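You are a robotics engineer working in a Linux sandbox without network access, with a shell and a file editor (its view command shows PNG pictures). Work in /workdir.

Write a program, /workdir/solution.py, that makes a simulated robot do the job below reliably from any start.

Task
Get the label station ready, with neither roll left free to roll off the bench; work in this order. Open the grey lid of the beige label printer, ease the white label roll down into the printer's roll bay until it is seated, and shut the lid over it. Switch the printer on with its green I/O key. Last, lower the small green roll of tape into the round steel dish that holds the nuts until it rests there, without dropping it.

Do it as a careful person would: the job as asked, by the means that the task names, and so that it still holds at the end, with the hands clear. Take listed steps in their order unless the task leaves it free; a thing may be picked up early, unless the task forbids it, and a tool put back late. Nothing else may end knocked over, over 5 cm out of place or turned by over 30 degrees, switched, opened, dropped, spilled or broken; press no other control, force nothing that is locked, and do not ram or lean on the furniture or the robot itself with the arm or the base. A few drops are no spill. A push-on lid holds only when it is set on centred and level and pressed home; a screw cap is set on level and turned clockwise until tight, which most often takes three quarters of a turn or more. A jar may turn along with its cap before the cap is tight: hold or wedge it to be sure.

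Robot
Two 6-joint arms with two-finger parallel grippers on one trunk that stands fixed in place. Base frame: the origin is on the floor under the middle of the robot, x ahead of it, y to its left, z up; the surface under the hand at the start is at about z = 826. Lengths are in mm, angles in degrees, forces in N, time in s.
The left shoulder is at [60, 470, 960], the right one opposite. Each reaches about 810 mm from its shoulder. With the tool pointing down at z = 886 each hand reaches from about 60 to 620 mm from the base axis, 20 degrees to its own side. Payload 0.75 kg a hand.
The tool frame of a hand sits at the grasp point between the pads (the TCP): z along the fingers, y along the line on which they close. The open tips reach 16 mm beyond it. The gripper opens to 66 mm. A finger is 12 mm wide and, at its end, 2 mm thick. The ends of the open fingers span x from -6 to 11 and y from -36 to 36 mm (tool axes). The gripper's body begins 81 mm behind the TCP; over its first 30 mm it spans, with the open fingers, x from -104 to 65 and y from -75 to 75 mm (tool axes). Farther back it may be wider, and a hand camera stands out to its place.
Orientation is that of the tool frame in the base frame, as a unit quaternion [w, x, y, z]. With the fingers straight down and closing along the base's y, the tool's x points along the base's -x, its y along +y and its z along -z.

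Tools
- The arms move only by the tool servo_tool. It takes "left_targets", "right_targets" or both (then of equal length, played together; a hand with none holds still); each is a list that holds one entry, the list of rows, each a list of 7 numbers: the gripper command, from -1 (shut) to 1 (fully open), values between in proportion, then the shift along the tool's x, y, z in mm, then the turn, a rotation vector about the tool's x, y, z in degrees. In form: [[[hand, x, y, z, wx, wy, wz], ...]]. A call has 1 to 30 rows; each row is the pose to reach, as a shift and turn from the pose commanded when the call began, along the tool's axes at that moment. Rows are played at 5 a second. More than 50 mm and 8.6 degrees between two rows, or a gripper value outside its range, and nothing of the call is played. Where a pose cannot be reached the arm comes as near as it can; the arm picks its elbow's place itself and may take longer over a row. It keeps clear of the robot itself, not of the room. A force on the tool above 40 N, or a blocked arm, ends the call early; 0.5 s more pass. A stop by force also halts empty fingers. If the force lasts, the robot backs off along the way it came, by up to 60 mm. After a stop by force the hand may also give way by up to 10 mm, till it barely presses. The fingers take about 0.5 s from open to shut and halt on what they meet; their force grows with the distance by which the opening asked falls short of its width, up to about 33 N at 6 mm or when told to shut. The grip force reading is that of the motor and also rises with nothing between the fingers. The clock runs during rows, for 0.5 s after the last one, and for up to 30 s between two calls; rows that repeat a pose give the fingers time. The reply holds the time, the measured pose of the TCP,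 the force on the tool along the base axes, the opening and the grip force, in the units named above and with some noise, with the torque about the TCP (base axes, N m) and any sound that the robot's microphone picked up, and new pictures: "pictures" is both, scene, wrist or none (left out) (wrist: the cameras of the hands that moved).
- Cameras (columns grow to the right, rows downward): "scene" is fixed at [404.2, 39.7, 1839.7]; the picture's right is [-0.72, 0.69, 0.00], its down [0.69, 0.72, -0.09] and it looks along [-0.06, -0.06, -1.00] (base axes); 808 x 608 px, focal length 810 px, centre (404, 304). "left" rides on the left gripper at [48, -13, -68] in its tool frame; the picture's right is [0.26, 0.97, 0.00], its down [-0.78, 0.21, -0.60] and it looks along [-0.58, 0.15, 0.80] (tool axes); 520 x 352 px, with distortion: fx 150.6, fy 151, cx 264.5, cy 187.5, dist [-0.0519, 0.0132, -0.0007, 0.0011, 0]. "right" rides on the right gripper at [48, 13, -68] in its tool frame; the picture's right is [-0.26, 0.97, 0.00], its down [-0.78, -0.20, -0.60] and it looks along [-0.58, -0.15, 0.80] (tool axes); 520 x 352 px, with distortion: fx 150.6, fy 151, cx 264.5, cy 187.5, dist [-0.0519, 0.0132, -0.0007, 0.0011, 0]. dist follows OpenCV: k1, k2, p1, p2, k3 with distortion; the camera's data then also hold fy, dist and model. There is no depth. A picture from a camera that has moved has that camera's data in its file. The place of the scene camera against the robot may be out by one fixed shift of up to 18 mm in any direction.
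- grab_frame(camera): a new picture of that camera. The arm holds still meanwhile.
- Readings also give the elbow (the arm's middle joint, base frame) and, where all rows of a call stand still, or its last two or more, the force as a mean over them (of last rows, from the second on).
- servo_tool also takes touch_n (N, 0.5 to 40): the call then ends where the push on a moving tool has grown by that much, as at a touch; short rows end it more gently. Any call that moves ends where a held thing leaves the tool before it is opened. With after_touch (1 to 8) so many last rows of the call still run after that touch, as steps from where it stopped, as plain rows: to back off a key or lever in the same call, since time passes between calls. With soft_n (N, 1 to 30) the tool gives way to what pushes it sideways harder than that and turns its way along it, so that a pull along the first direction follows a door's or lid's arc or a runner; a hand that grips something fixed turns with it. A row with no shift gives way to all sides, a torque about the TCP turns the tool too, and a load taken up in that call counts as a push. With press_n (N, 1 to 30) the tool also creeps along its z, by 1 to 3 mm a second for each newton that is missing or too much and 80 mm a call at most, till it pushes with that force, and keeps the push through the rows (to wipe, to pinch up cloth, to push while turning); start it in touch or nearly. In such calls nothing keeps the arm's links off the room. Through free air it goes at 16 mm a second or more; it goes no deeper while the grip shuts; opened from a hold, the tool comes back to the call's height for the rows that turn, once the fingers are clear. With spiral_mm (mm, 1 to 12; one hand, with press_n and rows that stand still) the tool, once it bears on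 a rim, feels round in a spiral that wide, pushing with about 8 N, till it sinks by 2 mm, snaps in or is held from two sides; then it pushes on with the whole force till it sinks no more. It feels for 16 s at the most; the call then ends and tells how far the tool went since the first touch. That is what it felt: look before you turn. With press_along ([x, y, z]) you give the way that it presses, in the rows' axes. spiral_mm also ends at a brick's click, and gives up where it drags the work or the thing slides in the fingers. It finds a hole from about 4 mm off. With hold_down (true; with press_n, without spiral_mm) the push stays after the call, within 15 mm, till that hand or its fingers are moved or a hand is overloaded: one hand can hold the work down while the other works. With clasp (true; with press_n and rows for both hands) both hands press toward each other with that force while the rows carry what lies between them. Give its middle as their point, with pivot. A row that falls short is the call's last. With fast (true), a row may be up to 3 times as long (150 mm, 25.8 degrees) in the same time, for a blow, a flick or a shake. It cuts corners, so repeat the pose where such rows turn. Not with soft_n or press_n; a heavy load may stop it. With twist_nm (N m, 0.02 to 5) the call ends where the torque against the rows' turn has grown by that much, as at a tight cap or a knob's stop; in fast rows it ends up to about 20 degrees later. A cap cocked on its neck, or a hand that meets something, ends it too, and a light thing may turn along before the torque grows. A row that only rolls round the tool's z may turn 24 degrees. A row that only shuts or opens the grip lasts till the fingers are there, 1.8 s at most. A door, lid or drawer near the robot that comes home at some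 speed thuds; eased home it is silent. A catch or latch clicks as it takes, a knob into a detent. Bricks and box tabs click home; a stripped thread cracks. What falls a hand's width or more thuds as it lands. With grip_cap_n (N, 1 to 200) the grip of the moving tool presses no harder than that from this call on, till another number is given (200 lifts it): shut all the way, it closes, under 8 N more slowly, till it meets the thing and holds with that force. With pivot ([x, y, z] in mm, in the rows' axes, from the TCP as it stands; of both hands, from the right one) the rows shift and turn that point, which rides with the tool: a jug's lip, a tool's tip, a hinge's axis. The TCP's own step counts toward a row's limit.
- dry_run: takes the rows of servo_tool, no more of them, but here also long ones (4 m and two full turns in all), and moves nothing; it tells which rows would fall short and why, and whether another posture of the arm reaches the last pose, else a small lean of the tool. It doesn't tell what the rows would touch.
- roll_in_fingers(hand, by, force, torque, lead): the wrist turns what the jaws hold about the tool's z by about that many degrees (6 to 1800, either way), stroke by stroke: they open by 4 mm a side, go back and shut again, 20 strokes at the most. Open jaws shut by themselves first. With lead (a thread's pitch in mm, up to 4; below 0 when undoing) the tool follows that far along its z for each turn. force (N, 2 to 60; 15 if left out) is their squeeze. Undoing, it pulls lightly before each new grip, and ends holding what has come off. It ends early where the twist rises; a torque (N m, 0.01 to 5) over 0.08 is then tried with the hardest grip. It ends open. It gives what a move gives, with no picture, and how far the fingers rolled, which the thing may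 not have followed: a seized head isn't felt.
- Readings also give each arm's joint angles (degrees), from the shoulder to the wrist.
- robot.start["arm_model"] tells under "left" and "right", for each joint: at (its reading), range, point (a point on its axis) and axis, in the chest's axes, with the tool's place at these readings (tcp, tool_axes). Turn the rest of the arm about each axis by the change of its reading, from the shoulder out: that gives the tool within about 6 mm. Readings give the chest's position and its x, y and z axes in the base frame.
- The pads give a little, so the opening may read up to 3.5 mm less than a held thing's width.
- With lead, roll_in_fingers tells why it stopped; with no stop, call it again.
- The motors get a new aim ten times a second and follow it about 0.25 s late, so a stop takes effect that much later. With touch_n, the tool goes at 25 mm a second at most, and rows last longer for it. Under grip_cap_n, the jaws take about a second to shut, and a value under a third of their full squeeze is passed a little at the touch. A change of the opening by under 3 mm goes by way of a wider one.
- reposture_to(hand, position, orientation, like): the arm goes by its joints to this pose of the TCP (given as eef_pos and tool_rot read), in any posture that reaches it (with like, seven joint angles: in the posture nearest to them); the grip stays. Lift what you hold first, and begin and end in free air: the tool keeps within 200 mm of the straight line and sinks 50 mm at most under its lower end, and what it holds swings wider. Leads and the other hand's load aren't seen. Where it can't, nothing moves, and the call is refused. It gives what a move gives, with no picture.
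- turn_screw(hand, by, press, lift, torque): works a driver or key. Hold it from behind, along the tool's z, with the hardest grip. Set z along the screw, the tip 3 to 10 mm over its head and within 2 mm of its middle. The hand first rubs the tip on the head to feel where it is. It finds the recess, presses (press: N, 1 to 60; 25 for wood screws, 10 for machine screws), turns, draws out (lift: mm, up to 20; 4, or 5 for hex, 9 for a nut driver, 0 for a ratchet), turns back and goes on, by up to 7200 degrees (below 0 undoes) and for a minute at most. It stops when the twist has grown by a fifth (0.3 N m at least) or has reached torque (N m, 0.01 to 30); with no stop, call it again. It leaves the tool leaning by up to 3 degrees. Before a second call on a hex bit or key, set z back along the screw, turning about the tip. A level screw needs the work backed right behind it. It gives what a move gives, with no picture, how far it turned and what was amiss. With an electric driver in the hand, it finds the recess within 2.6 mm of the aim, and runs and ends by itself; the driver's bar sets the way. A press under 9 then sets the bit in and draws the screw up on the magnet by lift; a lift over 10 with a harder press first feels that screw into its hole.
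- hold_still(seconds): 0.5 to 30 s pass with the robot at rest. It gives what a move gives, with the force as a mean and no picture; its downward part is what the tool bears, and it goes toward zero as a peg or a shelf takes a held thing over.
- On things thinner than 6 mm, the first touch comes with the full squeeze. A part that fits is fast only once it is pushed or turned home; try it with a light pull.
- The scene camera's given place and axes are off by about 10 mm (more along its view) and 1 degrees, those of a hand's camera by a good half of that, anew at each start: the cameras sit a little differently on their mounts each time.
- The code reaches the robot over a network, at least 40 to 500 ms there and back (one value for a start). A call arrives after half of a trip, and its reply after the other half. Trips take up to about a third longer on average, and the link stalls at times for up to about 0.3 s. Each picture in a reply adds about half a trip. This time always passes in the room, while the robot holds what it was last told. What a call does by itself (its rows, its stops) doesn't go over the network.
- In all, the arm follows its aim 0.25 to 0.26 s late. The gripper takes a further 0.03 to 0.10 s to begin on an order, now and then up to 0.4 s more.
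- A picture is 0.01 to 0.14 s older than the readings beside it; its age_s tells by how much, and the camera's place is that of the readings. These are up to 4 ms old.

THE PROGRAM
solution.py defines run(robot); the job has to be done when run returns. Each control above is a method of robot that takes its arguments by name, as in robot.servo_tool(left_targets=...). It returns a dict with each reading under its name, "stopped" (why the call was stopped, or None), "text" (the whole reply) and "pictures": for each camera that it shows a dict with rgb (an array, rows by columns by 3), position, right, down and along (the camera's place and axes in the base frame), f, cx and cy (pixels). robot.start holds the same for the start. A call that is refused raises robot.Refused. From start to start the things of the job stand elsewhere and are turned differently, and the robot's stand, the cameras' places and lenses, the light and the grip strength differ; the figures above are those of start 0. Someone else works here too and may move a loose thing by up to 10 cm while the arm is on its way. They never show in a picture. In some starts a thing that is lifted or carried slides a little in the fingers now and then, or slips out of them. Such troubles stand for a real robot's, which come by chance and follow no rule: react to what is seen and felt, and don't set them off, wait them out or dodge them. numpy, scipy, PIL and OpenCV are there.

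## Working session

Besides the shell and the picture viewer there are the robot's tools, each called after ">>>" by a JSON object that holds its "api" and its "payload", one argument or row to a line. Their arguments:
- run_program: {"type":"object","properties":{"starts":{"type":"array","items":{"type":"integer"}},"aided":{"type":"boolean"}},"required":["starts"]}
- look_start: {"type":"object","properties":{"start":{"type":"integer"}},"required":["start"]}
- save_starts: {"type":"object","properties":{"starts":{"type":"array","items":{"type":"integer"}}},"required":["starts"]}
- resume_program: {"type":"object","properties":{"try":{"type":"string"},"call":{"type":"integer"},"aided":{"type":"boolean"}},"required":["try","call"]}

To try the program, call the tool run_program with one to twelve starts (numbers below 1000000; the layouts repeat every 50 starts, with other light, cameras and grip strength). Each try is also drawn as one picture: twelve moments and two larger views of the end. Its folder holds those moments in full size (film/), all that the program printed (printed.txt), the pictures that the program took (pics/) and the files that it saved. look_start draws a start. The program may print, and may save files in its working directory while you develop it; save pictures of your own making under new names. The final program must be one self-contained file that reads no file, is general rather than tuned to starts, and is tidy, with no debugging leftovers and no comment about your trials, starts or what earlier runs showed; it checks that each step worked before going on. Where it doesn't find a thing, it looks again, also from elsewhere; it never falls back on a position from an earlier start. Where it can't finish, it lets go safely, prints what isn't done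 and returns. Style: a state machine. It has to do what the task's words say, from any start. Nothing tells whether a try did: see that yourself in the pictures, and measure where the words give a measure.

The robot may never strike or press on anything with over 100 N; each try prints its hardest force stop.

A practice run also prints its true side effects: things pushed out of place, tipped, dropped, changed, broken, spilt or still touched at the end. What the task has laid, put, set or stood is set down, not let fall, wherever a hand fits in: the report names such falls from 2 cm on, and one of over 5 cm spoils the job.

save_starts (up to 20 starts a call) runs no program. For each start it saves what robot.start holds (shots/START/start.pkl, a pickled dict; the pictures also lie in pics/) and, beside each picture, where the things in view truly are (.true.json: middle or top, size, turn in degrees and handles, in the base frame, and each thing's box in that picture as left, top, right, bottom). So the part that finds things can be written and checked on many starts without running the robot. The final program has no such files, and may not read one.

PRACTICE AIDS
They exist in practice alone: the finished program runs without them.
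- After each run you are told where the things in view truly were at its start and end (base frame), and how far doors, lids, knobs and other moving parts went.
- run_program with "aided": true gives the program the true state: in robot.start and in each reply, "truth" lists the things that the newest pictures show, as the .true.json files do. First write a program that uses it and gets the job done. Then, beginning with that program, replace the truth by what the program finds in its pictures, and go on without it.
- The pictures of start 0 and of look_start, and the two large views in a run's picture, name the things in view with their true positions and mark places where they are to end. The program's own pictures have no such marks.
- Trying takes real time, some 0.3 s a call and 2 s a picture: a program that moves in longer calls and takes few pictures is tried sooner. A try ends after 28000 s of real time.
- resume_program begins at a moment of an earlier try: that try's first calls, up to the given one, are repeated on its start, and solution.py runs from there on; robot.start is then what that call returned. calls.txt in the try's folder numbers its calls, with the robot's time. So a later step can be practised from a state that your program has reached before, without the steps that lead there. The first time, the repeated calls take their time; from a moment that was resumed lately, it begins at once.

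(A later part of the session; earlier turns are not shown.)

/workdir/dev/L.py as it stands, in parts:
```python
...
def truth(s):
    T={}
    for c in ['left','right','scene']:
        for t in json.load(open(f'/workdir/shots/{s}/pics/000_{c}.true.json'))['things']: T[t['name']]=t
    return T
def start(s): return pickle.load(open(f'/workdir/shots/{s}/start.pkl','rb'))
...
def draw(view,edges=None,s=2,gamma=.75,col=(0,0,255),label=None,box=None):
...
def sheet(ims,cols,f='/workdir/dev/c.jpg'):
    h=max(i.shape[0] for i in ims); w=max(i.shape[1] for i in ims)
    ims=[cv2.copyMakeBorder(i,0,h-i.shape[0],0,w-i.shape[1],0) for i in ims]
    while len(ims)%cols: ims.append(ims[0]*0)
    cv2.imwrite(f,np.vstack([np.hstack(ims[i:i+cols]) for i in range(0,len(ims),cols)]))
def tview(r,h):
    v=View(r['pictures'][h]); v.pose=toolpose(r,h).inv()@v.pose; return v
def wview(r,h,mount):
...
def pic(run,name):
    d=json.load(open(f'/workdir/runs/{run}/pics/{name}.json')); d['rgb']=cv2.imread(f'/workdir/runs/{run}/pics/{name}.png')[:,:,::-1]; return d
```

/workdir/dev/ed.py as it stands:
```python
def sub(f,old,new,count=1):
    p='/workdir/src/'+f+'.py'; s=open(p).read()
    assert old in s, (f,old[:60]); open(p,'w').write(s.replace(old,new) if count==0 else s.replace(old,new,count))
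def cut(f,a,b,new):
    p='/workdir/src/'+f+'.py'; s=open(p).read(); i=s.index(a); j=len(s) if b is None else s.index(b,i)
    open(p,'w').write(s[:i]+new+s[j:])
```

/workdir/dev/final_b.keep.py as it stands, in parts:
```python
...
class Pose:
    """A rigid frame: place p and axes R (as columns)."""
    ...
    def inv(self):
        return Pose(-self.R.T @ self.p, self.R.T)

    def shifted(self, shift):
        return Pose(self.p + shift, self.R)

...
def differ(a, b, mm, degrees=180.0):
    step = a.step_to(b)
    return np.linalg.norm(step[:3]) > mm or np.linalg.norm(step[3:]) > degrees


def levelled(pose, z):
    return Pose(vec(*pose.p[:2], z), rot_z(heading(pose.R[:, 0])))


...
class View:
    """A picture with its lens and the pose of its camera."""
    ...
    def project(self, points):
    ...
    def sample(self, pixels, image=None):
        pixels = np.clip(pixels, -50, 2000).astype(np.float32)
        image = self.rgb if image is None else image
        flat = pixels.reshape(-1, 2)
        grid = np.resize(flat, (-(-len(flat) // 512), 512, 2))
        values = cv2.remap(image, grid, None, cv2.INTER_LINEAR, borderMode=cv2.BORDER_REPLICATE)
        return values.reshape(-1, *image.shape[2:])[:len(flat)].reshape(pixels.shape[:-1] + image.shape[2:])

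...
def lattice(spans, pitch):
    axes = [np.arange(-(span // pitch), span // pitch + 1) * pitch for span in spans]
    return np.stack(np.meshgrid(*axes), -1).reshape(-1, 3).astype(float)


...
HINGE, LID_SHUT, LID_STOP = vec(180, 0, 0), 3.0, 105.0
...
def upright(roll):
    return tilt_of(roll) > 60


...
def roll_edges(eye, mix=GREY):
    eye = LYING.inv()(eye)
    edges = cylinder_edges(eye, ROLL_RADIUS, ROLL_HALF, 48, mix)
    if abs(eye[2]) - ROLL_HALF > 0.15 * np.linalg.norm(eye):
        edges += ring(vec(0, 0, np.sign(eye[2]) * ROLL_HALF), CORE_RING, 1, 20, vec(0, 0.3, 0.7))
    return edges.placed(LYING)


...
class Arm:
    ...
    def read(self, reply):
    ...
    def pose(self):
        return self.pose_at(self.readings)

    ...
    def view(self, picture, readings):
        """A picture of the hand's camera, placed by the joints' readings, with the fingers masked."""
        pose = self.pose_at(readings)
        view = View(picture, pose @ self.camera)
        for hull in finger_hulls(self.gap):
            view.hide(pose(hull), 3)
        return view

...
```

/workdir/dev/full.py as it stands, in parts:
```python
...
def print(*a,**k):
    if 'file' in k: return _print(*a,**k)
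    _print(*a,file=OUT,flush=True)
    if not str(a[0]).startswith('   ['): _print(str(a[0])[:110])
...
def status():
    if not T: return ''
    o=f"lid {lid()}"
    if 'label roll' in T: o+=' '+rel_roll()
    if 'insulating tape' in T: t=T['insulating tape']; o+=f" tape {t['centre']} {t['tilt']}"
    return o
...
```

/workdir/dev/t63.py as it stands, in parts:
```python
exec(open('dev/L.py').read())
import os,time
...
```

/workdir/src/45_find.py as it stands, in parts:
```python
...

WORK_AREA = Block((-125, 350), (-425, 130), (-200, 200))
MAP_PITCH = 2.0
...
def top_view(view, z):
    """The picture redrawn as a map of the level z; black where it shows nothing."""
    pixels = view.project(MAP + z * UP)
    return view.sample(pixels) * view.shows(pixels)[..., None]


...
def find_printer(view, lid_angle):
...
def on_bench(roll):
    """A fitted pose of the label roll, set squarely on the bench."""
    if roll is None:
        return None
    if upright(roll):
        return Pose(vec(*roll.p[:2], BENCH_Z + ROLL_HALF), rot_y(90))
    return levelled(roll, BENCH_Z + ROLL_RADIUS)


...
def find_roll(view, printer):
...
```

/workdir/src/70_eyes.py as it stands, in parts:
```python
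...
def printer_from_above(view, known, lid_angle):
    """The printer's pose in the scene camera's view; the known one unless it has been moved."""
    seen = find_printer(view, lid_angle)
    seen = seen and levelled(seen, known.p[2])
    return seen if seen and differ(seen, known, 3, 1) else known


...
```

```bash
cd /workdir && cat > /tmp/e2.py <<'E'
exec(open('/workdir/dev/ed.py').read())
sub('70_eyes','''    seen = find_printer(view, lid_angle)
    seen = seen and levelled(seen, known.p[2])
    return seen if seen and differ(seen, known, 3, 1) else known
''','''    seen = find_printer(view, lid_angle) or known
    ray = seen.p - view.pose.p
    seen = levelled(seen.shifted(ray * (known.p[2] - seen.p[2]) / ray[2]), known.p[2])
    return seen if differ(seen, known, 3, 1) else known
''')
E
python /tmp/e2.py && time python dev/t50.py $(seq 120 143) $(seq 170 193) 237 287 337 387 233 283 234 284 242 292 224 274
```

```text
120 P [  8. -16.  11.   0.] [0.77, 0.34] | R (array([-1., -1.]), 0) 1.0 | T [-1. -3.  0.] [0.96, 0.24] | D [-1. -1.] 0.99 in 0 | lid [1.94, 1.48] 0..0 lit False
121 P [ -8. -18.  20.  -0.] [0.93, 0.43] | R (array([ 1., -0.]), 1) 0.89 | T [ 2. -1.  2.] [0.97, 0.97] | D [1. 0.] 1.0 in 0 | lid [0.41, 0.37] 0..0 lit False
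122 P [-23.  -5.  11.   0.] [0.7, 0.39] | R None 0.6 | T [-2. -7.  2.] [0.91, 0.36] | D [-3. -3.] 1.0 in 0 | lid [0.27, 0.36] 0..2 lit False
123 P [-20.   5.  -2.  -0.] [0.83, 0.44] | R (array([-0.,  2.]), 0) 0.84 | T [-2.  3.  0.] [0.53, 0.24] | D [-1.  0.] 0.99 in 0 | lid [0.45, 0.41] 0..4 lit False
124 P [ 5. 10.  7.  1.] [0.99, 0.33] | R (array([1., 0.]), 0) 1.0 | T [0. 0. 2.] [1.0, 0.19] | D [0. 0.] 1.0 in 0 | lid [0.41, 0.35] 0..0 lit False
125 P [ 1. 14.  9. -0.] [0.97, 0.31] | R (array([ 0., -0.]), 1) 0.88 | T [-1. -1.  0.] [0.96, 0.95] | D [0. 0.] 1.0 in 0 | lid [0.29, 0.32] 0..0 lit False
126 P [13. 11. 22. -1.] [0.97, 0.32] | R None 0.55 | T [-0. -0.  0.] [0.62, 0.17] | D [-0.  0.] 1.0 in 0 | lid [0.44, 0.33] 0..0 lit False
127 P [23. -6. 21. -1.] [0.95, 0.3] | R (array([ 0., -0.]), 0) 0.99 | T None [0.46, 0.23] | D [-0. -1.] 0.97 in 0 | lid [0.4, 0.37] 0..2 lit False
128 P [ 5. 25. 17. -1.] [0.97, 0.39] | R (array([1., 2.]), 0) 0.96 | T [ 1.  2. -0.] [0.88, 0.88] | D [-0.  0.] 0.99 in 0 | lid [0.54, 0.37] 0..0 lit False
129 P [31. -4.  3. -2.] [0.97, 0.33] | R (array([1., 0.]), 0) 1.0 | T [1. 0. 1.] [0.88, 0.17] | D [0. 1.] 1.0 in 0 | lid [0.47, 0.31] 0..0 lit False
130 P [ 1. 15.  5. -1.] [0.97, 0.32] | R (array([0., 1.]), 0) 1.0 | T [0. 0. 1.] [1.0, 0.26] | D [-0.  0.] 1.0 in 0 | lid [0.47, 0.37] 0..0 lit False
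131 P [-11. -18.  28.   0.] [0.97, 0.31] | R (array([-1.,  1.]), 0) 0.9 | T [-2.  0.  0.] [0.99, 0.39] | D [-1. -1.] 1.0 in 0 | lid [0.54, 0.5] 0..0 lit False
132 P [ -5. -19.  11.  -1.] [0.99, 0.26] | R (array([1., 1.]), 0) 0.89 | T [-0.  0.  1.] [1.0, 1.0] | D [-0.  1.] 1.0 in 0 | lid [0.44, 0.37] 0..0 lit False
133 P [-34.   2.  23.  -2.] [0.8, 0.28] | R (array([ 3., -1.]), 2) 0.82 | T [ 2. -2.  1.] [0.97, 0.17] | D [2. 1.] 1.0 in 0 | lid [0.44, 0.43] 0..6 lit False
134 P [-10. -26.  24.   0.] [0.96, 0.47] | R (array([ 0., -0.]), 0) 0.82 | T [-0. -2.  0.] [0.96, 0.96] | D [-1. -1.] 0.9 in 0 | lid [0.48, 0.38] 0..0 lit False
135 P [ 5.  2.  2. -0.] [0.98, 0.28] | R (array([351., -29.]), -54) 0.63 | T [0. 1. 2.] [1.0, 0.17] | D [-0.  1.] 0.93 in 0 | lid [0.44, 0.38] 0..0 lit False
136 P [16. -2. 23.  0.] [0.91, 0.26] | R (array([ 1., -2.]), 1) 1.0 | T [ 1. -2.  1.] [1.0, 1.0] | D [ 1. -3.] 1.0 in 0 | lid [0.32, 0.38] 0..0 lit False
137 P [-5.  4. 23. -0.] [0.98, 0.28] | R (array([1., 0.]), 1) 0.86 | T [1. 0. 1.] [1.0, 0.23] | D [0. 0.] 1.0 in 0 | lid [0.48, 0.33] 0..0 lit False
138 P None [0.36, 0.28] | R (array([-6., -0.]), 0) 1.0 | T [-6. -1.  1.] [0.88, 0.33] | D [-7.  0.] 1.0 in 0 | lid [2.44, 1.89] 0..2 lit False
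139 P [ 5.  2. 28. -0.] [0.98, 0.25] | R (array([1., 0.]), 1) 0.88 | T [1. 0. 1.] [0.9, 0.23] | D [0. 0.] 0.99 in 0 | lid [0.42, 0.32] 0..0 lit False
140 P [33. -4. 10. -1.] [0.75, 0.37] | R (array([1., 0.]), -1) 0.87 | T [ 1. -3.  2.] [0.93, 0.93] | D [ 0. -1.] 0.99 in 0 | lid [0.43, 0.34] 0..4 lit False
141 P [-20. -34.   5.   1.] [0.98, 0.3] | R (array([-0.,  1.]), 0) 0.86 | T [-1. -0.  0.] [0.79, 0.15] | D [-1.  0.] 0.99 in 0 | lid [0.42, 0.32] 0..2 lit False
142 P [-34.   2.   7.  -0.] [0.99, 0.36] | R (array([-1.,  1.]), 0) 1.0 | T [-1.  1.  0.] [0.97, 0.97] | D [-0.  0.] 0.99 in 0 | lid [0.46, 0.38] 0..0 lit False
143 P [-15.   8.  11.   0.] [0.97, 0.32] | R (array([1., 0.]), 0) 1.0 | T [-0. -0. -0.] [0.94, 0.91] | D [0. 0.] 1.0 in 0 | lid [0.43, 0.37] 0..0 lit False
170 P [ -0. -16.   1.  -0.] [0.98, 0.35] | R (array([1., 1.]), 0) 0.72 | T [ 1. -0.  0.] [0.95, 0.94] | D [0. 0.] 1.0 in 0 | lid [0.48, 0.37] 0..2 lit False
171 P [-13. -10.  15.   1.] [0.7, 0.36] | R (array([-1., -3.]), 0) 0.82 | T [-2. -5.  2.] [0.79, 0.26] | D [-1. -2.] 1.0 in 0 | lid [0.59, 0.44] 0..2 lit False
172 P [-10.  -5.  14.   0.] [0.98, 0.4] | R (array([ 1., -0.]), 0) 0.74 | T [ 2. -1.  1.] [0.97, 0.23] | D [1. 0.] 1.0 in 0 | lid [0.48, 0.44] 0..0 lit False
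173 P [-1. 10. 12.  1.] [0.97, 0.38] | R None 0.6 | T [-1.  2.  1.] [0.94, 0.94] | D [-1.  0.] 0.96 in 0 | lid [0.45, 0.44] 0..2 lit False
174 P [-12.  -3.  11.  -0.] [0.9, 0.29] | R (array([1., 1.]), 0) 1.0 | T [-0.  1.  0.] [0.84, 0.82] | D [-0.  1.] 1.0 in 0 | lid [0.53, 0.3] 0..2 lit False
175 P [ -9. -25.   6.   1.] [0.98, 0.26] | R (array([ 0., -0.]), 0) 0.99 | T [-1.  0. -0.] [1.0, 0.2] | D [-0.  0.] 1.0 in 0 | lid [0.4, 0.35] 0..0 lit False
176 P [13. -9.  5. -0.] [0.66, 0.31] | R (array([-0.,  0.]), 0) 1.0 | T [-1.  1.  1.] [1.0, 0.19] | D [-0.  1.] 1.0 in 0 | lid [0.36, 0.35] 0..0 lit False
177 P [-6. -9. 11.  0.] [0.97, 0.4] | R (array([-0.,  0.]), 0) 0.96 | T [-1. -1. -0.] [0.89, 0.41] | D [-1. -1.] 1.0 in 0 | lid [0.45, 0.42] 0..0 lit False
178 P [-4. 11. 23.  0.] [0.98, 0.32] | R (array([ 0., -0.]), -1) 0.93 | T [0. 0. 1.] [1.0, 0.21] | D [ 0. -0.] 0.99 in 0 | lid [0.38, 0.39] 0..0 lit False
179 P [  1. -15.  -3.  -1.] [0.88, 0.28] | R (array([1., 0.]), 0) 0.76 | T [1. 1. 2.] [1.0, 1.0] | D [1. 1.] 0.83 in 0 | lid [0.43, 0.37] 0..0 lit False
180 P [ 9. 11. 15. -0.] [0.84, 0.52] | R (array([0., 2.]), 0) 1.0 | T [-0.  3. -0.] [0.94, 0.29] | D [0. 0.] 0.99 in 0 | lid [0.42, 0.3] 0..4 lit False
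181 P [ 16. -10.  12.   0.] [0.98, 0.4] | R (array([329., -76.]), -22) 0.8 | T [1. 1. 0.] [1.0, 1.0] | D [0. 1.] 0.86 in 0 | lid [0.49, 0.41] 0..0 lit False
182 P [ 20. -10.  30.  -0.] [0.83, 0.38] | R (array([ 1., -2.]), 0) 0.95 | T [-0. -1.  1.] [0.89, 0.89] | D [ 1. -2.] 0.97 in 0 | lid [0.38, 0.37] 0..0 lit False
183 P [29.  5. 16. -0.] [0.97, 0.26] | R (array([0., 0.]), 0) 0.81 | T [-1.  1. -1.] [1.0, 0.15] | D [-0.  1.] 1.0 in 0 | lid [0.39, 0.34] 0..0 lit False
184 P [-9. 10. 21. -0.] [0.97, 0.36] | R (array([-1.,  1.]), 0) 0.96 | T [-2.  3.  0.] [1.0, 0.38] | D [-1. -1.] 0.94 in 0 | lid [0.43, 0.41] 0..0 lit False
185 P [ 1.  3. 17. -1.] [0.79, 0.33] | R (array([ 2., -1.]), 1) 0.78 | T [ 2. -0.  1.] [0.9, 0.26] | D [1. 1.] 1.0 in 0 | lid [2.03, 1.42] 0..2 lit False
186 P [-11.   3.   2.  -0.] [0.98, 0.31] | R (array([ 1., -0.]), 0) 1.0 | T [-0.  0.  1.] [0.94, 0.06] | D [0. 0.] 1.0 in 0 | lid [0.51, 0.42] 0..0 lit False
187 P [-6. 20.  7. -1.] [0.6, 0.39] | R None 0.54 | T [ 4. -1.  1.] [0.93, 0.93] | D [2. 0.] 0.99 in 0 | lid [0.34, 0.34] 0..2 lit False
188 P [ -8. -11.  -2.  -0.] [0.75, 0.32] | R (array([ 1., -0.]), 1) 1.0 | T [0. 0. 2.] [1.0, 0.28] | D [0. 1.] 1.0 in 0 | lid [0.46, 0.39] 0..0 lit False
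189 P [  6. -10.  20.   1.] [0.98, 0.33] | R None 0.57 | T [ 1. -0.  1.] [0.99, 0.19] | D [0. 0.] 1.0 in 0 | lid [0.42, 0.36] 0..0 lit False
190 P [ -6. -23.  11.   1.] [0.98, 0.29] | R (array([ 0., -0.]), 0) 0.88 | T [ 1. -1.  0.] [0.97, 0.06] | D [ 0. -0.] 1.0 in 0 | lid [0.48, 0.39] 0..4 lit False
191 P [-1. -9. -7. -1.] [0.97, 0.32] | R (array([0., 1.]), 0) 0.78 | T [-0.  1.  0.] [0.85, 0.09] | D [-1.  1.] 0.99 in 0 | lid [0.48, 0.39] 0..2 lit False
192 P [-20.   7.  18.   0.] [0.85, 0.5] | R (array([0., 1.]), 0) 0.87 | T [-1.  0.  1.] [0.95, 0.41] | D [-1.  0.] 1.0 in 0 | lid [0.53, 0.4] 0..10 lit False
193 P [-16.   4.  16.   0.] [0.98, 0.3] | R (array([0., 0.]), 1) 0.99 | T [ 1. -1.  0.] [0.85, 0.74] | D [0. 0.] 1.0 in 0 | lid [0.5, 0.4] 0..0 lit False
237 P [ 5. -6. 10. -1.] [0.96, 0.34] | R (array([0., 1.]), 0) 0.85 | T [0. 0. 1.] [1.0, 0.17] | D [-0.  0.] 1.0 in 0 | lid [0.46, 0.3] 0..0 lit False
287 P [ 2.  7. 19. -1.] [0.96, 0.33] | R (array([ 1., -0.]), 1) 0.88 | T [ 2. -1.  1.] [1.0, 1.0] | D [1. 0.] 1.0 in 2 | lid [0.43, 0.35] 0..0 lit False
337 P [ 6.  6.  7. -1.] [0.97, 0.36] | R (array([ 0., -1.]), 1) 0.86 | T [ 0. -1. -0.] [0.96, 0.14] | D [ 0. -0.] 0.97 in 0 | lid [0.39, 0.3] 0..0 lit False
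387 P [14.  5. 30.  0.] [0.97, 0.39] | R (array([1., 0.]), 0) 0.86 | T [1. 0. 2.] [1.0, 1.0] | D [0. 1.] 1.0 in 0 | lid [0.43, 0.32] 0..0 lit False
233 P [-12.   1.  22.  -1.] [0.98, 0.32] | R (array([ 1., -0.]), 0) 0.82 | T [ 0. -1. -0.] [0.66, 0.09] | D [0. 0.] 1.0 in 0 | lid [0.51, 0.36] 0..0 lit False
283 P [-6.  5. 17.  1.] [0.98, 0.37] | R (array([ 1., -0.]), 0) 0.86 | T [ 1. -1.  0.] [0.54, 0.07] | D [1. 0.] 1.0 in 0 | lid [0.43, 0.32] 0..0 lit False
234 P [10.  4. 12. -1.] [0.97, 0.39] | R (array([ 1., -0.]), 1) 0.88 | T [ 1. -1. -0.] [0.86, 0.11] | D [1. 0.] 1.0 in 0 | lid [0.47, 0.39] 0..0 lit False
284 P [  9. -12.   6.   0.] [0.96, 0.44] | R (array([1., 0.]), 0) 0.9 | T [ 2. -0.  0.] [0.94, 0.49] | D [0. 0.] 1.0 in 0 | lid [0.51, 0.41] 0..4 lit False
242 P [10. 27. 24.  0.] [0.94, 0.44] | R (array([-0.,  2.]), 0) 1.0 | T [-0.  2.  1.] [0.95, 0.95] | D [-0.  1.] 0.92 in 0 | lid [0.43, 0.38] 0..2 lit False
292 P [16.  7. 12.  1.] [0.97, 0.38] | R (array([-0.,  1.]), 0) 1.0 | T [-1.  1. -0.] [1.0, 0.39] | D [-1. -1.] 0.99 in 0 | lid [0.45, 0.46] 0..0 lit False
224 P [11. 18. 18.  0.] [0.92, 0.31] | R (array([1., 1.]), 0) 1.0 | T [1. 1. 2.] [1.0, 1.0] | D [1. 1.] 0.82 in 0 | lid [0.44, 0.3] 0..0 lit False
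274 P [30.  2. 12. -1.] [0.65, 0.31] | R (array([ 1., -0.]), 0) 0.96 | T [2. 1. 1.] [1.0, 1.0] | D [1. 1.] 0.81 in 0 | lid [0.35, 0.38] 0..0 lit False
real	3m58.677s
user	7m23.819s
sys	0m1.630s
```

```bash
cd /workdir && cat > dev/t64.py <<'E'
exec(open('dev/L.py').read())
ims=[]
for s in [126,135,181,189,123,127,283,233,170]:
    v=View(start(s)['pictures']['scene']); T=truth(s)
    m=top_view(v,860)[:,:,::-1].astype(np.uint8).copy()
    for n in ('label roll','insulating tape'):
        c=T[n]['centre']; cv2.circle(m,(int((c[0]-100)/2),int((c[1]+600)/2)),40,(0,0,255),1)
    m=np.ascontiguousarray(np.rot90(m)[:,::-1]); cv2.putText(m,str(s),(5,16),0,.6,(0,255,255),2)
    ims.append(m)
sheet(ims,3)
E
python dev/t64.py
```

```text
(no output)
```

View /workdir/dev/c.jpg

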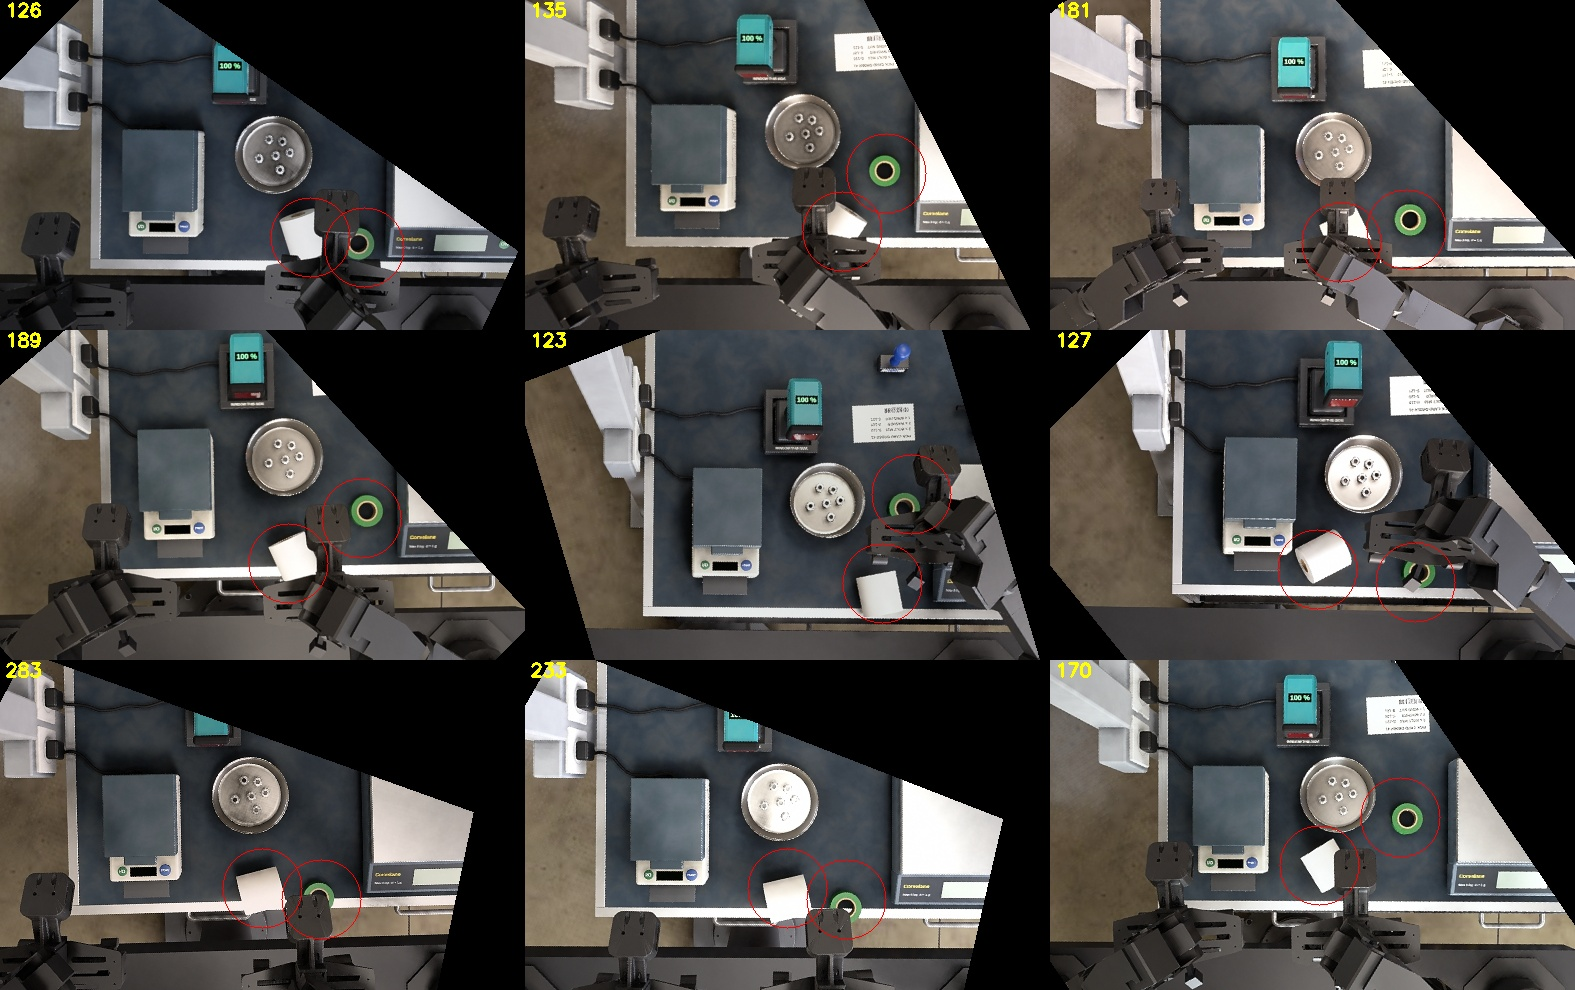

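```bash
cd /workdir && cat > dev/t65.py <<'E'
exec(open('dev/L.py').read())
from multiprocessing import Pool
cv2.setNumThreads(1)
_b=best_of
def best_of(f,p,sh):
    global last; last=f; return _b(f,p,sh)
def one(s):
    T=truth(s); v=View(start(s)['pictures']['scene']); TP=Pose(np.array(T['printer lid']['pivot'])-HINGE)
    P=find_printer(v,0)
    if P is not None: v.pose=TP@P.inv()@v.pose
    find_roll(v,TP); c=np.array(T['label roll']['centre'])
    def row(f):
        px=v.project(f.pose(lattice((20,20,20),4))); g=v.sample(px).mean(-1)
        return (round(f.fitting/max(f.tried,70),2),f.fitting,f.tried,len(roll_edges(f.pose.inv()(v.pose.p))),round(float(np.percentile(g,5)/np.percentile(g,90)),2),upright(f.pose),tuple(np.round((f.pose.p-TP.p)[:2]).astype(int).tolist()))
    tr=max((row(f) for f in last if np.linalg.norm((f.pose.p-c)[:2])<30),default=None)
    fa=max((row(f) for f in last if np.linalg.norm((f.pose.p-c)[:2])>70),default=None)
    return s,tr,fa
ss=sorted(int(d.split('/')[-1]) for d in glob.glob('/workdir/shots/*') if int(d.split('/')[-1])>=100)
with Pool(2) as p: R=p.map(one,ss)
pickle.dump(R,open('/tmp/t65.pkl','wb'))
print('true',np.percentile([t[0] for s,t,f in R if t],[0,5,10,25,50]),'false',np.percentile([f[0] for s,t,f in R if f],[50,75,90,95,100]))
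for s,t,f in R:
    if f and f[0]>.5: print(s,t,f)
E
time python dev/t65.py
```

```text
true [0.53 0.64 0.77 0.82 0.89] false [0.5  0.54 0.61 0.64 0.81]
102 (1.0, 100, 100, 100, 0.78, np.False_, (-24, -126)) (0.51, 36, 60, 80, 0.64, np.False_, (301, -315))
103 (0.81, 65, 80, 80, 0.85, np.False_, (-59, -188)) (0.51, 51, 100, 100, 0.51, np.True_, (143, -228))
108 (0.92, 92, 100, 100, 0.88, np.False_, (-70, -249)) (0.57, 46, 80, 80, 0.63, np.False_, (304, -297))
110 (0.79, 63, 80, 80, 0.9, np.False_, (-54, -154)) (0.54, 54, 100, 100, 0.76, np.True_, (109, -203))
113 None (0.51, 41, 80, 80, 0.75, np.False_, (140, -30))
114 (0.9, 90, 100, 100, 0.97, np.False_, (-49, -263)) (0.53, 42, 80, 80, 0.7, np.False_, (132, -166))
116 (0.9, 72, 80, 80, 0.83, np.False_, (-65, -174)) (0.51, 40, 78, 78, 0.91, np.False_, (78, -26))
118 (0.96, 96, 100, 100, 0.89, np.False_, (-69, -206)) (0.51, 41, 80, 80, 0.92, np.False_, (131, -31))
119 (0.82, 66, 80, 80, 0.84, np.False_, (-52, -262)) (0.64, 45, 65, 80, 0.76, np.False_, (299, -307))
120 (1.0, 80, 80, 80, 0.95, np.False_, (-7, -186)) (0.53, 42, 80, 80, 0.93, np.False_, (142, -34))
122 (0.6, 48, 80, 80, 0.95, np.False_, (-84, -232)) (0.56, 45, 80, 80, 0.93, np.False_, (173, -34))
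124 (1.0, 80, 80, 80, 0.93, np.False_, (-7, -299)) (0.59, 47, 80, 80, 0.68, np.False_, (296, -312))
128 (0.96, 96, 100, 100, 0.82, np.False_, (-60, -290)) (0.61, 61, 100, 100, 0.67, np.False_, (299, -304))
130 (1.0, 80, 80, 80, 0.92, np.False_, (-11, -292)) (0.68, 54, 80, 80, 0.81, np.False_, (299, -306))
131 (0.9, 90, 100, 100, 0.83, np.False_, (-31, -228)) (0.51, 41, 80, 80, 0.69, np.False_, (302, -292))
135 (0.53, 41, 78, 78, 0.58, np.False_, (-50, -278)) (0.63, 49, 78, 78, 0.81, np.False_, (293, -309))
137 (0.86, 67, 78, 78, 0.88, np.False_, (-51, -318)) (0.66, 46, 57, 80, 0.82, np.False_, (298, -305))
138 (1.0, 100, 100, 100, 0.9, np.False_, (-18, -245)) (0.53, 37, 65, 80, 0.74, np.False_, (298, -291))
151 (0.93, 74, 80, 80, 0.93, np.False_, (-67, -216)) (0.57, 46, 80, 80, 0.74, np.False_, (292, -306))
154 (0.81, 65, 80, 80, 0.98, np.False_, (-45, -228)) (0.57, 46, 80, 80, 0.78, np.False_, (280, -306))
155 (0.84, 67, 80, 80, 0.81, np.False_, (-53, -155)) (0.51, 41, 80, 80, 0.92, np.False_, (140, -28))
158 (0.92, 72, 78, 78, 0.96, np.False_, (-69, -249)) (0.57, 46, 80, 80, 0.61, np.False_, (299, -346))
163 (0.89, 89, 100, 100, 0.89, np.False_, (-28, -183)) (0.59, 44, 74, 80, 0.66, np.False_, (306, -299))
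164 (0.89, 89, 100, 100, 0.96, np.False_, (-50, -263)) (0.51, 36, 59, 80, 0.76, np.False_, (304, -295))
165 (0.99, 79, 80, 80, 0.92, np.False_, (-2, -177)) (0.64, 50, 78, 78, 0.68, np.False_, (298, -310))
166 (0.96, 96, 100, 100, 0.67, np.False_, (-65, -175)) (0.52, 52, 100, 100, 0.63, np.True_, (100, -220))
167 (0.65, 52, 80, 80, 0.87, np.False_, (-65, -159)) (0.54, 42, 78, 78, 0.91, np.False_, (151, -18))
169 (0.83, 65, 78, 78, 0.89, np.False_, (-51, -261)) (0.64, 51, 80, 80, 0.77, np.False_, (292, -306))
173 (0.6, 48, 80, 80, 0.71, np.False_, (-52, -309)) (0.53, 42, 80, 80, 0.94, np.False_, (77, -37))
174 (1.0, 100, 100, 100, 0.88, np.False_, (-7, -298)) (0.53, 37, 50, 80, 0.78, np.False_, (304, -297))
178 (0.93, 74, 80, 80, 1.0, np.False_, (-61, -292)) (0.81, 65, 80, 80, 0.96, np.False_, (300, -313))
181 None (0.63, 44, 55, 80, 0.87, np.False_, (299, -305))
184 (0.96, 77, 80, 80, 0.84, np.False_, (-67, -158)) (0.51, 41, 80, 80, 0.92, np.False_, (75, -48))
185 (0.78, 62, 80, 80, 0.83, np.False_, (-56, -281)) (0.66, 66, 100, 100, 0.77, np.False_, (301, -303))
186 (1.0, 100, 100, 100, 0.88, np.False_, (-2, -122)) (0.52, 52, 100, 100, 0.72, np.True_, (120, -224))
191 (0.78, 62, 80, 80, 0.86, np.False_, (-34, -292)) (0.53, 37, 55, 80, 0.75, np.False_, (303, -296))
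200 (0.85, 85, 100, 100, 0.83, np.False_, (-60, -140)) (0.54, 43, 80, 80, 0.84, np.False_, (133, -44))
202 (0.82, 66, 80, 80, 0.71, np.False_, (-24, -125)) (0.57, 40, 57, 80, 0.7, np.False_, (299, -306))
203 (0.89, 89, 100, 100, 0.84, np.False_, (-59, -189)) (0.51, 40, 78, 78, 0.92, np.False_, (142, 2))
204 (0.99, 99, 100, 100, 0.97, np.False_, (-45, -227)) (0.56, 45, 80, 80, 0.76, np.False_, (273, -307))
206 (0.82, 66, 80, 80, 0.76, np.False_, (-28, -167)) (0.53, 37, 54, 80, 0.67, np.False_, (305, -297))
208 (0.91, 73, 80, 80, 0.78, np.False_, (-69, -250)) (0.72, 58, 80, 80, 0.61, np.False_, (302, -312))
212 (0.91, 73, 80, 80, 0.83, np.False_, (-61, -229)) (0.58, 45, 78, 78, 0.7, np.False_, (294, -310))
214 (0.71, 55, 78, 78, 1.0, np.False_, (-50, -264)) (0.61, 49, 80, 80, 0.81, np.False_, (291, -306))
216 (0.89, 71, 80, 80, 0.85, np.False_, (-66, -174)) (0.54, 43, 80, 80, 0.93, np.False_, (140, 0))
218 (0.82, 82, 100, 100, 0.59, np.False_, (-69, -208)) (0.7, 56, 80, 80, 0.69, np.False_, (302, -310))
219 (0.97, 76, 78, 78, 0.88, np.False_, (-51, -262)) (0.57, 46, 80, 80, 0.7, np.False_, (288, -305))
224 (1.0, 80, 80, 80, 0.95, np.False_, (-7, -298)) (0.55, 44, 80, 80, 0.79, np.False_, (290, -306))
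237 (0.85, 68, 80, 80, 0.77, np.False_, (-52, -317)) (0.63, 44, 56, 80, 0.78, np.False_, (300, -306))
274 (0.96, 77, 80, 80, 0.99, np.False_, (-7, -299)) (0.51, 41, 80, 80, 0.63, np.False_, (296, -354))
284 (0.9, 90, 100, 100, 0.87, np.False_, (-65, -159)) (0.51, 51, 100, 100, 0.62, np.True_, (162, -205))
292 (1.0, 80, 80, 80, 0.79, np.False_, (-16, -235)) (0.54, 43, 80, 80, 0.69, np.False_, (-57, 126))
337 (0.86, 69, 80, 80, 0.92, np.False_, (-52, -319)) (0.51, 41, 80, 80, 0.48, np.False_, (-102, -388))
387 (0.86, 69, 80, 80, 0.83, np.False_, (-51, -318)) (0.59, 46, 78, 78, 0.81, np.False_, (292, -308))
real	6m57.177s
user	13m31.006s
sys	0m3.506s
```

```bash
cd /workdir && ls runs/031_start33/pics | grep png | tr '\n' ' '; echo; head -5 runs/031_start33/calls.txt; grep -n grab runs/031_start33/calls.txt | tail -22; cat src/50_world.py src/60_paths.py
```

```text
000_left.png 000_right.png 000_scene.png 005_scene.png 009_left.png 012_left.png 015_left.png 017_left.png 020_left.png 025_right.png 029_right.png 035_right.png 040_right.png 044_right.png 047_scene.png 048_scene.png 058_left.png 064_left.png 070_scene.png 075_left.png 077_left.png 079_left.png 086_left.png 091_left.png 099_left.png 106_left.png 108_scene.png 115_left.png 128_scene.png 131_left.png 139_left.png 141_scene.png 145_right.png 147_right.png 150_right.png 156_right.png 162_right.png 173_scene.png 177_right.png 179_right.png 181_right.png 187_right.png 192_right.png 201_scene.png 
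1 3.6 s servo_tool
2 5.4 s reposture_to
3 6.8 s reposture_to
4 7.0 s grab_frame
5 17.9 s servo_tool
66:66 199.3 s grab_frame
70:70 206.9 s grab_frame
77:77 226.1 s grab_frame
83:83 234.8 s grab_frame
85:85 238.8 s grab_frame
91:91 254.5 s grab_frame
103:103 281.4 s grab_frame
106:106 292.0 s grab_frame
113:113 302.1 s grab_frame
115:115 304.9 s grab_frame
119:119 317.5 s grab_frame
121:121 319.4 s grab_frame
123:123 321.4 s grab_frame
129:129 329.9 s grab_frame
134:134 340.4 s grab_frame
144:144 364.6 s grab_frame
148:148 376.9 s grab_frame
150:150 378.8 s grab_frame
152:152 380.8 s grab_frame
157:157 388.5 s grab_frame
162:162 399.2 s grab_frame
170:170 415.9 s grab_frame


# ---------------------------------------------------------------- what stands on the bench

BENCH_EDGE = -115.0
BENCH = Block((-3000, 3000), (-3000, 3000), (0, BENCH_Z))


class World:
    """The things as last seen; None for one that has not been found or does not lie on the bench."""

    def __init__(self):
        self.printer = self.roll = self.tape = self.dish = None
        self.lid_angle = 0.0

    def shapes(self, *without):
        """What the arms have to keep clear of."""
        if self.printer is None:
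            return [Block((-3000, 3000), (-3000, 3000), (0, BENCH_Z + 200))]
        at = self.printer
        groups = {
            "bench": [BENCH],
            "printer": [Block((-20, 180), (-65, 65), (-77, 0), pose=at),
                        Block((-56, 0), (-45, 45), (-77, -23), pose=at)],
            "lid": [Block(*zip(b.low, b.high), pose=at @ b.pose) for b in lid_blocks(self.lid_angle)],
            "behind": [Block((222, 900), (-900, 900), (-77, 110), pose=at)],
            "left corner": [Block((205, 900), (165, 900), (-77, 700), pose=at)],
            "right end": [Block((-130, 900), (-900, -428), (-77, 0), pose=at)],
            "dish": [Drum(self.dish.shifted(-UP * DISH_HEIGHT), DISH_RADIUS, DISH_HEIGHT)] if self.dish else [],
            "dish rim": [Drum(self.dish.shifted(-8 * UP), DISH_RADIUS, 8, DISH_RADIUS - 4)] if self.dish else [],
            "roll": [Drum(self.roll @ LYING, ROLL_RADIUS, ROLL_HALF)] if self.roll else [],
            "tape": [Drum(self.tape, TAPE_RADIUS, TAPE_HALF)] if self.tape else []}
        return [shape for name, group in groups.items() if name not in without for shape in group]


# ---------------------------------------------------------------- paths of the hands


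def camera_on(arm, target, axes, distance):
    """The tool pose with these axes whose camera has a target at this distance, just over the fingers."""
    return tool_at(target - distance * axes @ unit(vec(-0.15, 0, 1)), axes, arm.camera.p)


def vantage_points(arm, target, shapes):
    """Joint angles from which the hand's camera sees a target, each as unlike the ones before as can be."""
    sides = product((10, 45, 80), (35, 55, 75), (-90, -30, 30, 90), (170, 210))
    poses = [camera_on(arm, target, pointing(arm.side * azimuth, dip, twist), distance)
             for azimuth, dip, twist, distance in sides]
    choice = [q for pose in poses for q in arm.postures(pose)
              if arm.margin([(pose, WIDE)], q, [BENCH]) > 12 and arm.clearance(q, WIDE, shapes) > 45]
    taken, unlike = [], [-np.abs(q - arm.joints).sum() for q in choice]
    while choice:
        taken.append(choice.pop(int(np.argmax(unlike))))
        yield taken[-1]
        unlike = [min(np.abs(q - other).clip(0, 100).sum() for other in taken) for q in choice]


TAB_POINTS = vec(24, 0, 32) + lattice((8, 30, 3), 1)
TAB_SLACK, STAND_OFF = 11.0, 1.3


def round_tab(printer, angle, style, off=0.0):
    """The left hand with a finger loosely on either side of the lid's tab, and its opening.

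    style tells by how much the hand swings out in the middle of the arc, and swings in and dips at its top;
    off (0 to 1 and more) draws it away from the tab."""
    lid, share, (bulge, veer, dip) = printer @ lid_pose(angle), max(angle, 0) / LID_STOP, style
    z = printer.R @ pointing(-50 - bulge * np.sin(np.pi * share) + veer * share, 18 + dip * share)[:, 2]
    y = unit(np.cross(z, lid.R[:, 0]))
    pose = tool_at(lid([24, 6, 32]), np.column_stack([np.cross(y, z), y, z]))
    x, across, depth = (pose.inv()(lid(TAB_POINTS)) - vec(TIP_X, 0, TIP_Z)).T * vec(1, 1, -1)[:, None]
    across = across[(depth > 0) & (x < 7 + 0.21 * depth)]
    shift = y * (across.min() + across.max()) / 2 - 25 * off * (z + lid.R[:, 0])
    return pose.shifted(shift), min(np.ptp(across) + TAB_SLACK + 0.2 * angle * min(off, 1), WIDE)


def lid_arc(printer, start, end, style, pitch=3):
    return [round_tab(printer, angle, style) for angle in np.linspace(start, end, int(abs(end - start) / pitch) + 2)]


CORE_DEPTH, PAD_HEIGHT = 18.0, 7.2


def lower_tip_at(arm, point, axes, gap):
    return tool_at(point, axes, vec(TIP_X - 1, arm.side * gap / 2, TIP_Z)), gap


def into_core(arm, roll, dip):
    """From a stand-off to where the lower finger is in a lying roll's core and the upper one over it."""
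    axes = roll.R @ pointing(0, dip, -90 * arm.side)
    slope = np.radians(dip) - TOE_IN
    ahead, drop = CORE_DEPTH * np.cos(slope), CORE_DEPTH * np.sin(slope)
    mouth = max(drop - 7, 0)
    stops = [(-55, 70), (-40, 46), (-20, 4 + 2 * mouth), (0, mouth), (ahead, mouth - drop - 0.5)]
    return [lower_tip_at(arm, roll([along - ROLL_HALF, 0, up]), axes, WIDE) for along, up in stops]


def closing_on_wall(arm, roll, dip, pull=1.0):
    """The fingers close on the roll's wall, and follow it as it tilts over its far edge into line with them.
    With a pull of 1 they draw it back meanwhile, so that it leans on nothing beyond it."""
    axes = roll.R @ pointing(0, dip, -90 * arm.side)
    edge, path = vec(ROLL_HALF, 0, -ROLL_RADIUS), []
    for tilt in np.linspace(0, dip, 5):
        slope = np.radians(dip - tilt) - TOE_IN
        tip = vec(CORE_DEPTH * np.cos(slope) - ROLL_HALF, 0, min(PAD_HEIGHT - CORE_DEPTH * np.sin(slope), 10))
        gap = (ROLL_RADIUS - tip[2]) / np.cos(np.radians(dip - tilt))
        drawn = edge - vec(pull * 2 * ROLL_RADIUS * np.sin(np.radians(tilt)), 0, 0)
        path.append(lower_tip_at(arm, roll(drawn + rot_y(tilt) @ (tip - edge)), axes, gap - (1 if tilt else -2)))
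    return path


def shoving(roll, axes, azimuth, distance):
    """From a stand-off, the shut fingers come down beside the roll, push it this way, and go up again."""
    stops = [(-22, 110), (-22, 70), (-22, 20), (-22, -18),
             (distance - 7, -18), (distance - 22, -18), (distance - 22, 70)]
    return [(tool_at(roll.p + (along - ROLL_HALF) * level(azimuth) + up * UP, axes), SHUT) for along, up in stops]


PINCH_GAP = 29.0
BAY_TILT, RIM_ROOM = 13.0, 1.0


def pinched_roll(arm):
    """Where a pinched roll should be in the tool frame: x along its axis, z towards the fingers."""
    tip = vec(TIP_X - 1, arm.side * PINCH_GAP / 2, TIP_Z)
    axes = pointing(0, 0, -90 * arm.side).T
    return Pose(tip + axes @ vec(ROLL_HALF - CORE_DEPTH, 0, -8.7), axes)


def laying_down(arm, held, roll, dip):
    """The way to lay a held roll in this pose, to let go of it and to draw back."""
    closing = closing_on_wall(arm, roll.shifted(-UP), dip, pull=0)
    path = [(closing[-1][0].shifted(30 * UP), PINCH_GAP)] + closing[::-1] + into_core(arm, roll, dip)[::-1]
    return [(pose @ pinched_roll(arm) @ held.inv(), gap) for pose, gap in path]


def on_rim(arm, pose, gap):
    """A pose in the printer's frame, moved up or down till its lower finger is just over the bay's side wall."""
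    depth = np.arange(0, 70, 0.5)
    back = pose(np.vstack([np.column_stack([x, arm.side * (gap / 2 + 3.2 + 0.38 * depth), TIP_Z - depth])
                           for x in (7.8 + 0.23 * depth, -1.5 - 0.35 * depth)]))
    return pose.shifted(UP * (RIM_ROOM - back[np.abs(back[:, 1] + 56 * arm.side) < 9, 2].min()))


def into_bay(arm, held):
    """In the printer's frame, the hand that holds the roll as deep in the bay as it can: crosswise, with
    its far end tilted down."""
    roll = Pose([BAY_X - 7, 3 * arm.side, 0], rot_z(90 * arm.side) @ rot_y(BAY_TILT))
    return on_rim(arm, roll @ held.inv(), PINCH_GAP)


def letting_down(arm, start):
    """In the printer's frame: the fingers open, and the lower one dips over the wall and draws out of the
    core, so that the roll slides down it."""
    tip = start(vec(TIP_X - 1, arm.side * PINCH_GAP / 2, TIP_Z))
    dipped = pointing(90 * arm.side, 30, -90 * arm.side)
    stages = [(start.R, 0, PINCH_GAP), (start.R, 0, PINCH_GAP + 5)]
    stages += [(turn(share * rotvec(dipped @ start.R.T)) @ start.R, 3 * share, PINCH_GAP + 5 + 22 * share)
               for share in (0.25, 0.5, 0.75, 1)]
    stages += [(pointing(90 * arm.side, dip, -90 * arm.side), drawn, WIDE)
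               for dip, drawn in ((38, 5), (46, 8), (54, 12), (60, 16), (60, 20), (58, 27))]
    poses = [lower_tip_at(arm, vec(tip[0], tip[1] - drawn * arm.side, 0), axes, gap) for axes, drawn, gap in stages]
    return [(on_rim(arm, pose, gap), gap) for pose, gap in poses]


def onto_point(point, axes):
    """Shut fingers over a point, close over it, and on it with their lowest corner."""
    corner = vec(TIP_X, 0, TIP_Z) - 3 * np.r_[unit(axes[2, :2]), 0]
    return [(tool_at(point + height * UP, axes, corner), SHUT) for height in (40, 8, 0)]


TAPE_GAP, TAPE_WIDE = 16.5, 34.0
OVER_DISH = 48.0


def onto_tape(tape, axes, hand):
    """From a stand-off, one finger goes into the tape's hole and one beside it, and they close on its wall.
    hand is 1 where the tape's middle is to lie towards the tool's +y, else -1."""
    outward, ahead = -hand * axes[:, 1], axes[:, 2] * vec(1, 1, 0)
    stops = [(21, 85, TAPE_WIDE), (21, 50, TAPE_WIDE), (21, TAPE_HALF + 12, TAPE_WIDE),
             (21, -3, TAPE_WIDE), (22.3, -3, TAPE_GAP + 3)]
    return [(tool_at(tape.p + radius * outward + height * UP + 6 * ahead, axes), gap) for radius, height, gap in stops]
```

```bash
cd /workdir && sed -i 's/^WORK_AREA = Block((-125, 350), (-425, 130), (-200, 200))/WORK_AREA = Block((-125, 240), (-425, 130), (-200, 200))/' src/45_find.py && grep -n WORK_AREA src/*.py && ls runs/031_start34/pics | grep png | tr '\n' ' '; echo;  ls runs/031_start42/pics | grep png | tr '\n' ' '; cat > dev/t66.py <<'E'
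exec(open('dev/L.py').read())
ims=[]
for run,ns in (('031_start33',['156_right','162_right','192_right']),):
    for n in ns: ims.append(draw(View(pic(run,n)),s=1,label=n,gamma=.8))
sheet(ims,3)
E
python dev/t66.py
```

```text
src/45_find.py:5:WORK_AREA = Block((-125, 240), (-425, 130), (-200, 200))
src/45_find.py:80:    on_the_bench = WORK_AREA.distance(printer.inv()(MAP + z * UP)) == 0
000_left.png 000_right.png 000_scene.png 005_scene.png 009_left.png 012_left.png 015_left.png 017_left.png 020_left.png 025_right.png 027_right.png 030_right.png 033_right.png 035_right.png 038_scene.png 039_scene.png 049_left.png 055_left.png 062_scene.png 067_right.png 069_right.png 071_right.png 077_right.png 081_right.png 087_scene.png 093_left.png 095_left.png 102_left.png 105_scene.png 110_right.png 112_right.png 114_right.png 120_right.png 123_right.png 129_scene.png 134_left.png 136_left.png 138_left.png 144_left.png 152_left.png 159_left.png 165_left.png 169_scene.png 177_left.png 190_scene.png 193_left.png 199_left.png 201_scene.png 205_right.png 207_right.png 209_right.png 214_right.png 220_right.png 230_scene.png 
000_left.png 000_right.png 000_scene.png 004_scene.png 008_left.png 011_left.png 014_left.png 016_left.png 019_left.png 024_right.png 028_right.png 033_right.png 035_right.png 038_right.png 040_scene.png 041_scene.png 049_left.png 055_left.png 060_scene.png 065_right.png 067_right.png 069_right.png 076_right.png 080_right.png 086_scene.png 094_left.png 096_left.png 098_left.png 104_left.png 112_left.png 121_left.png 127_left.png 133_left.png 139_left.png 144_scene.png 149_left.png 161_scene.png 164_left.png 168_left.png 170_scene.png 174_right.png 176_right.png 178_right.png 183_right.png 186_right.png 191_scene.png 
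```

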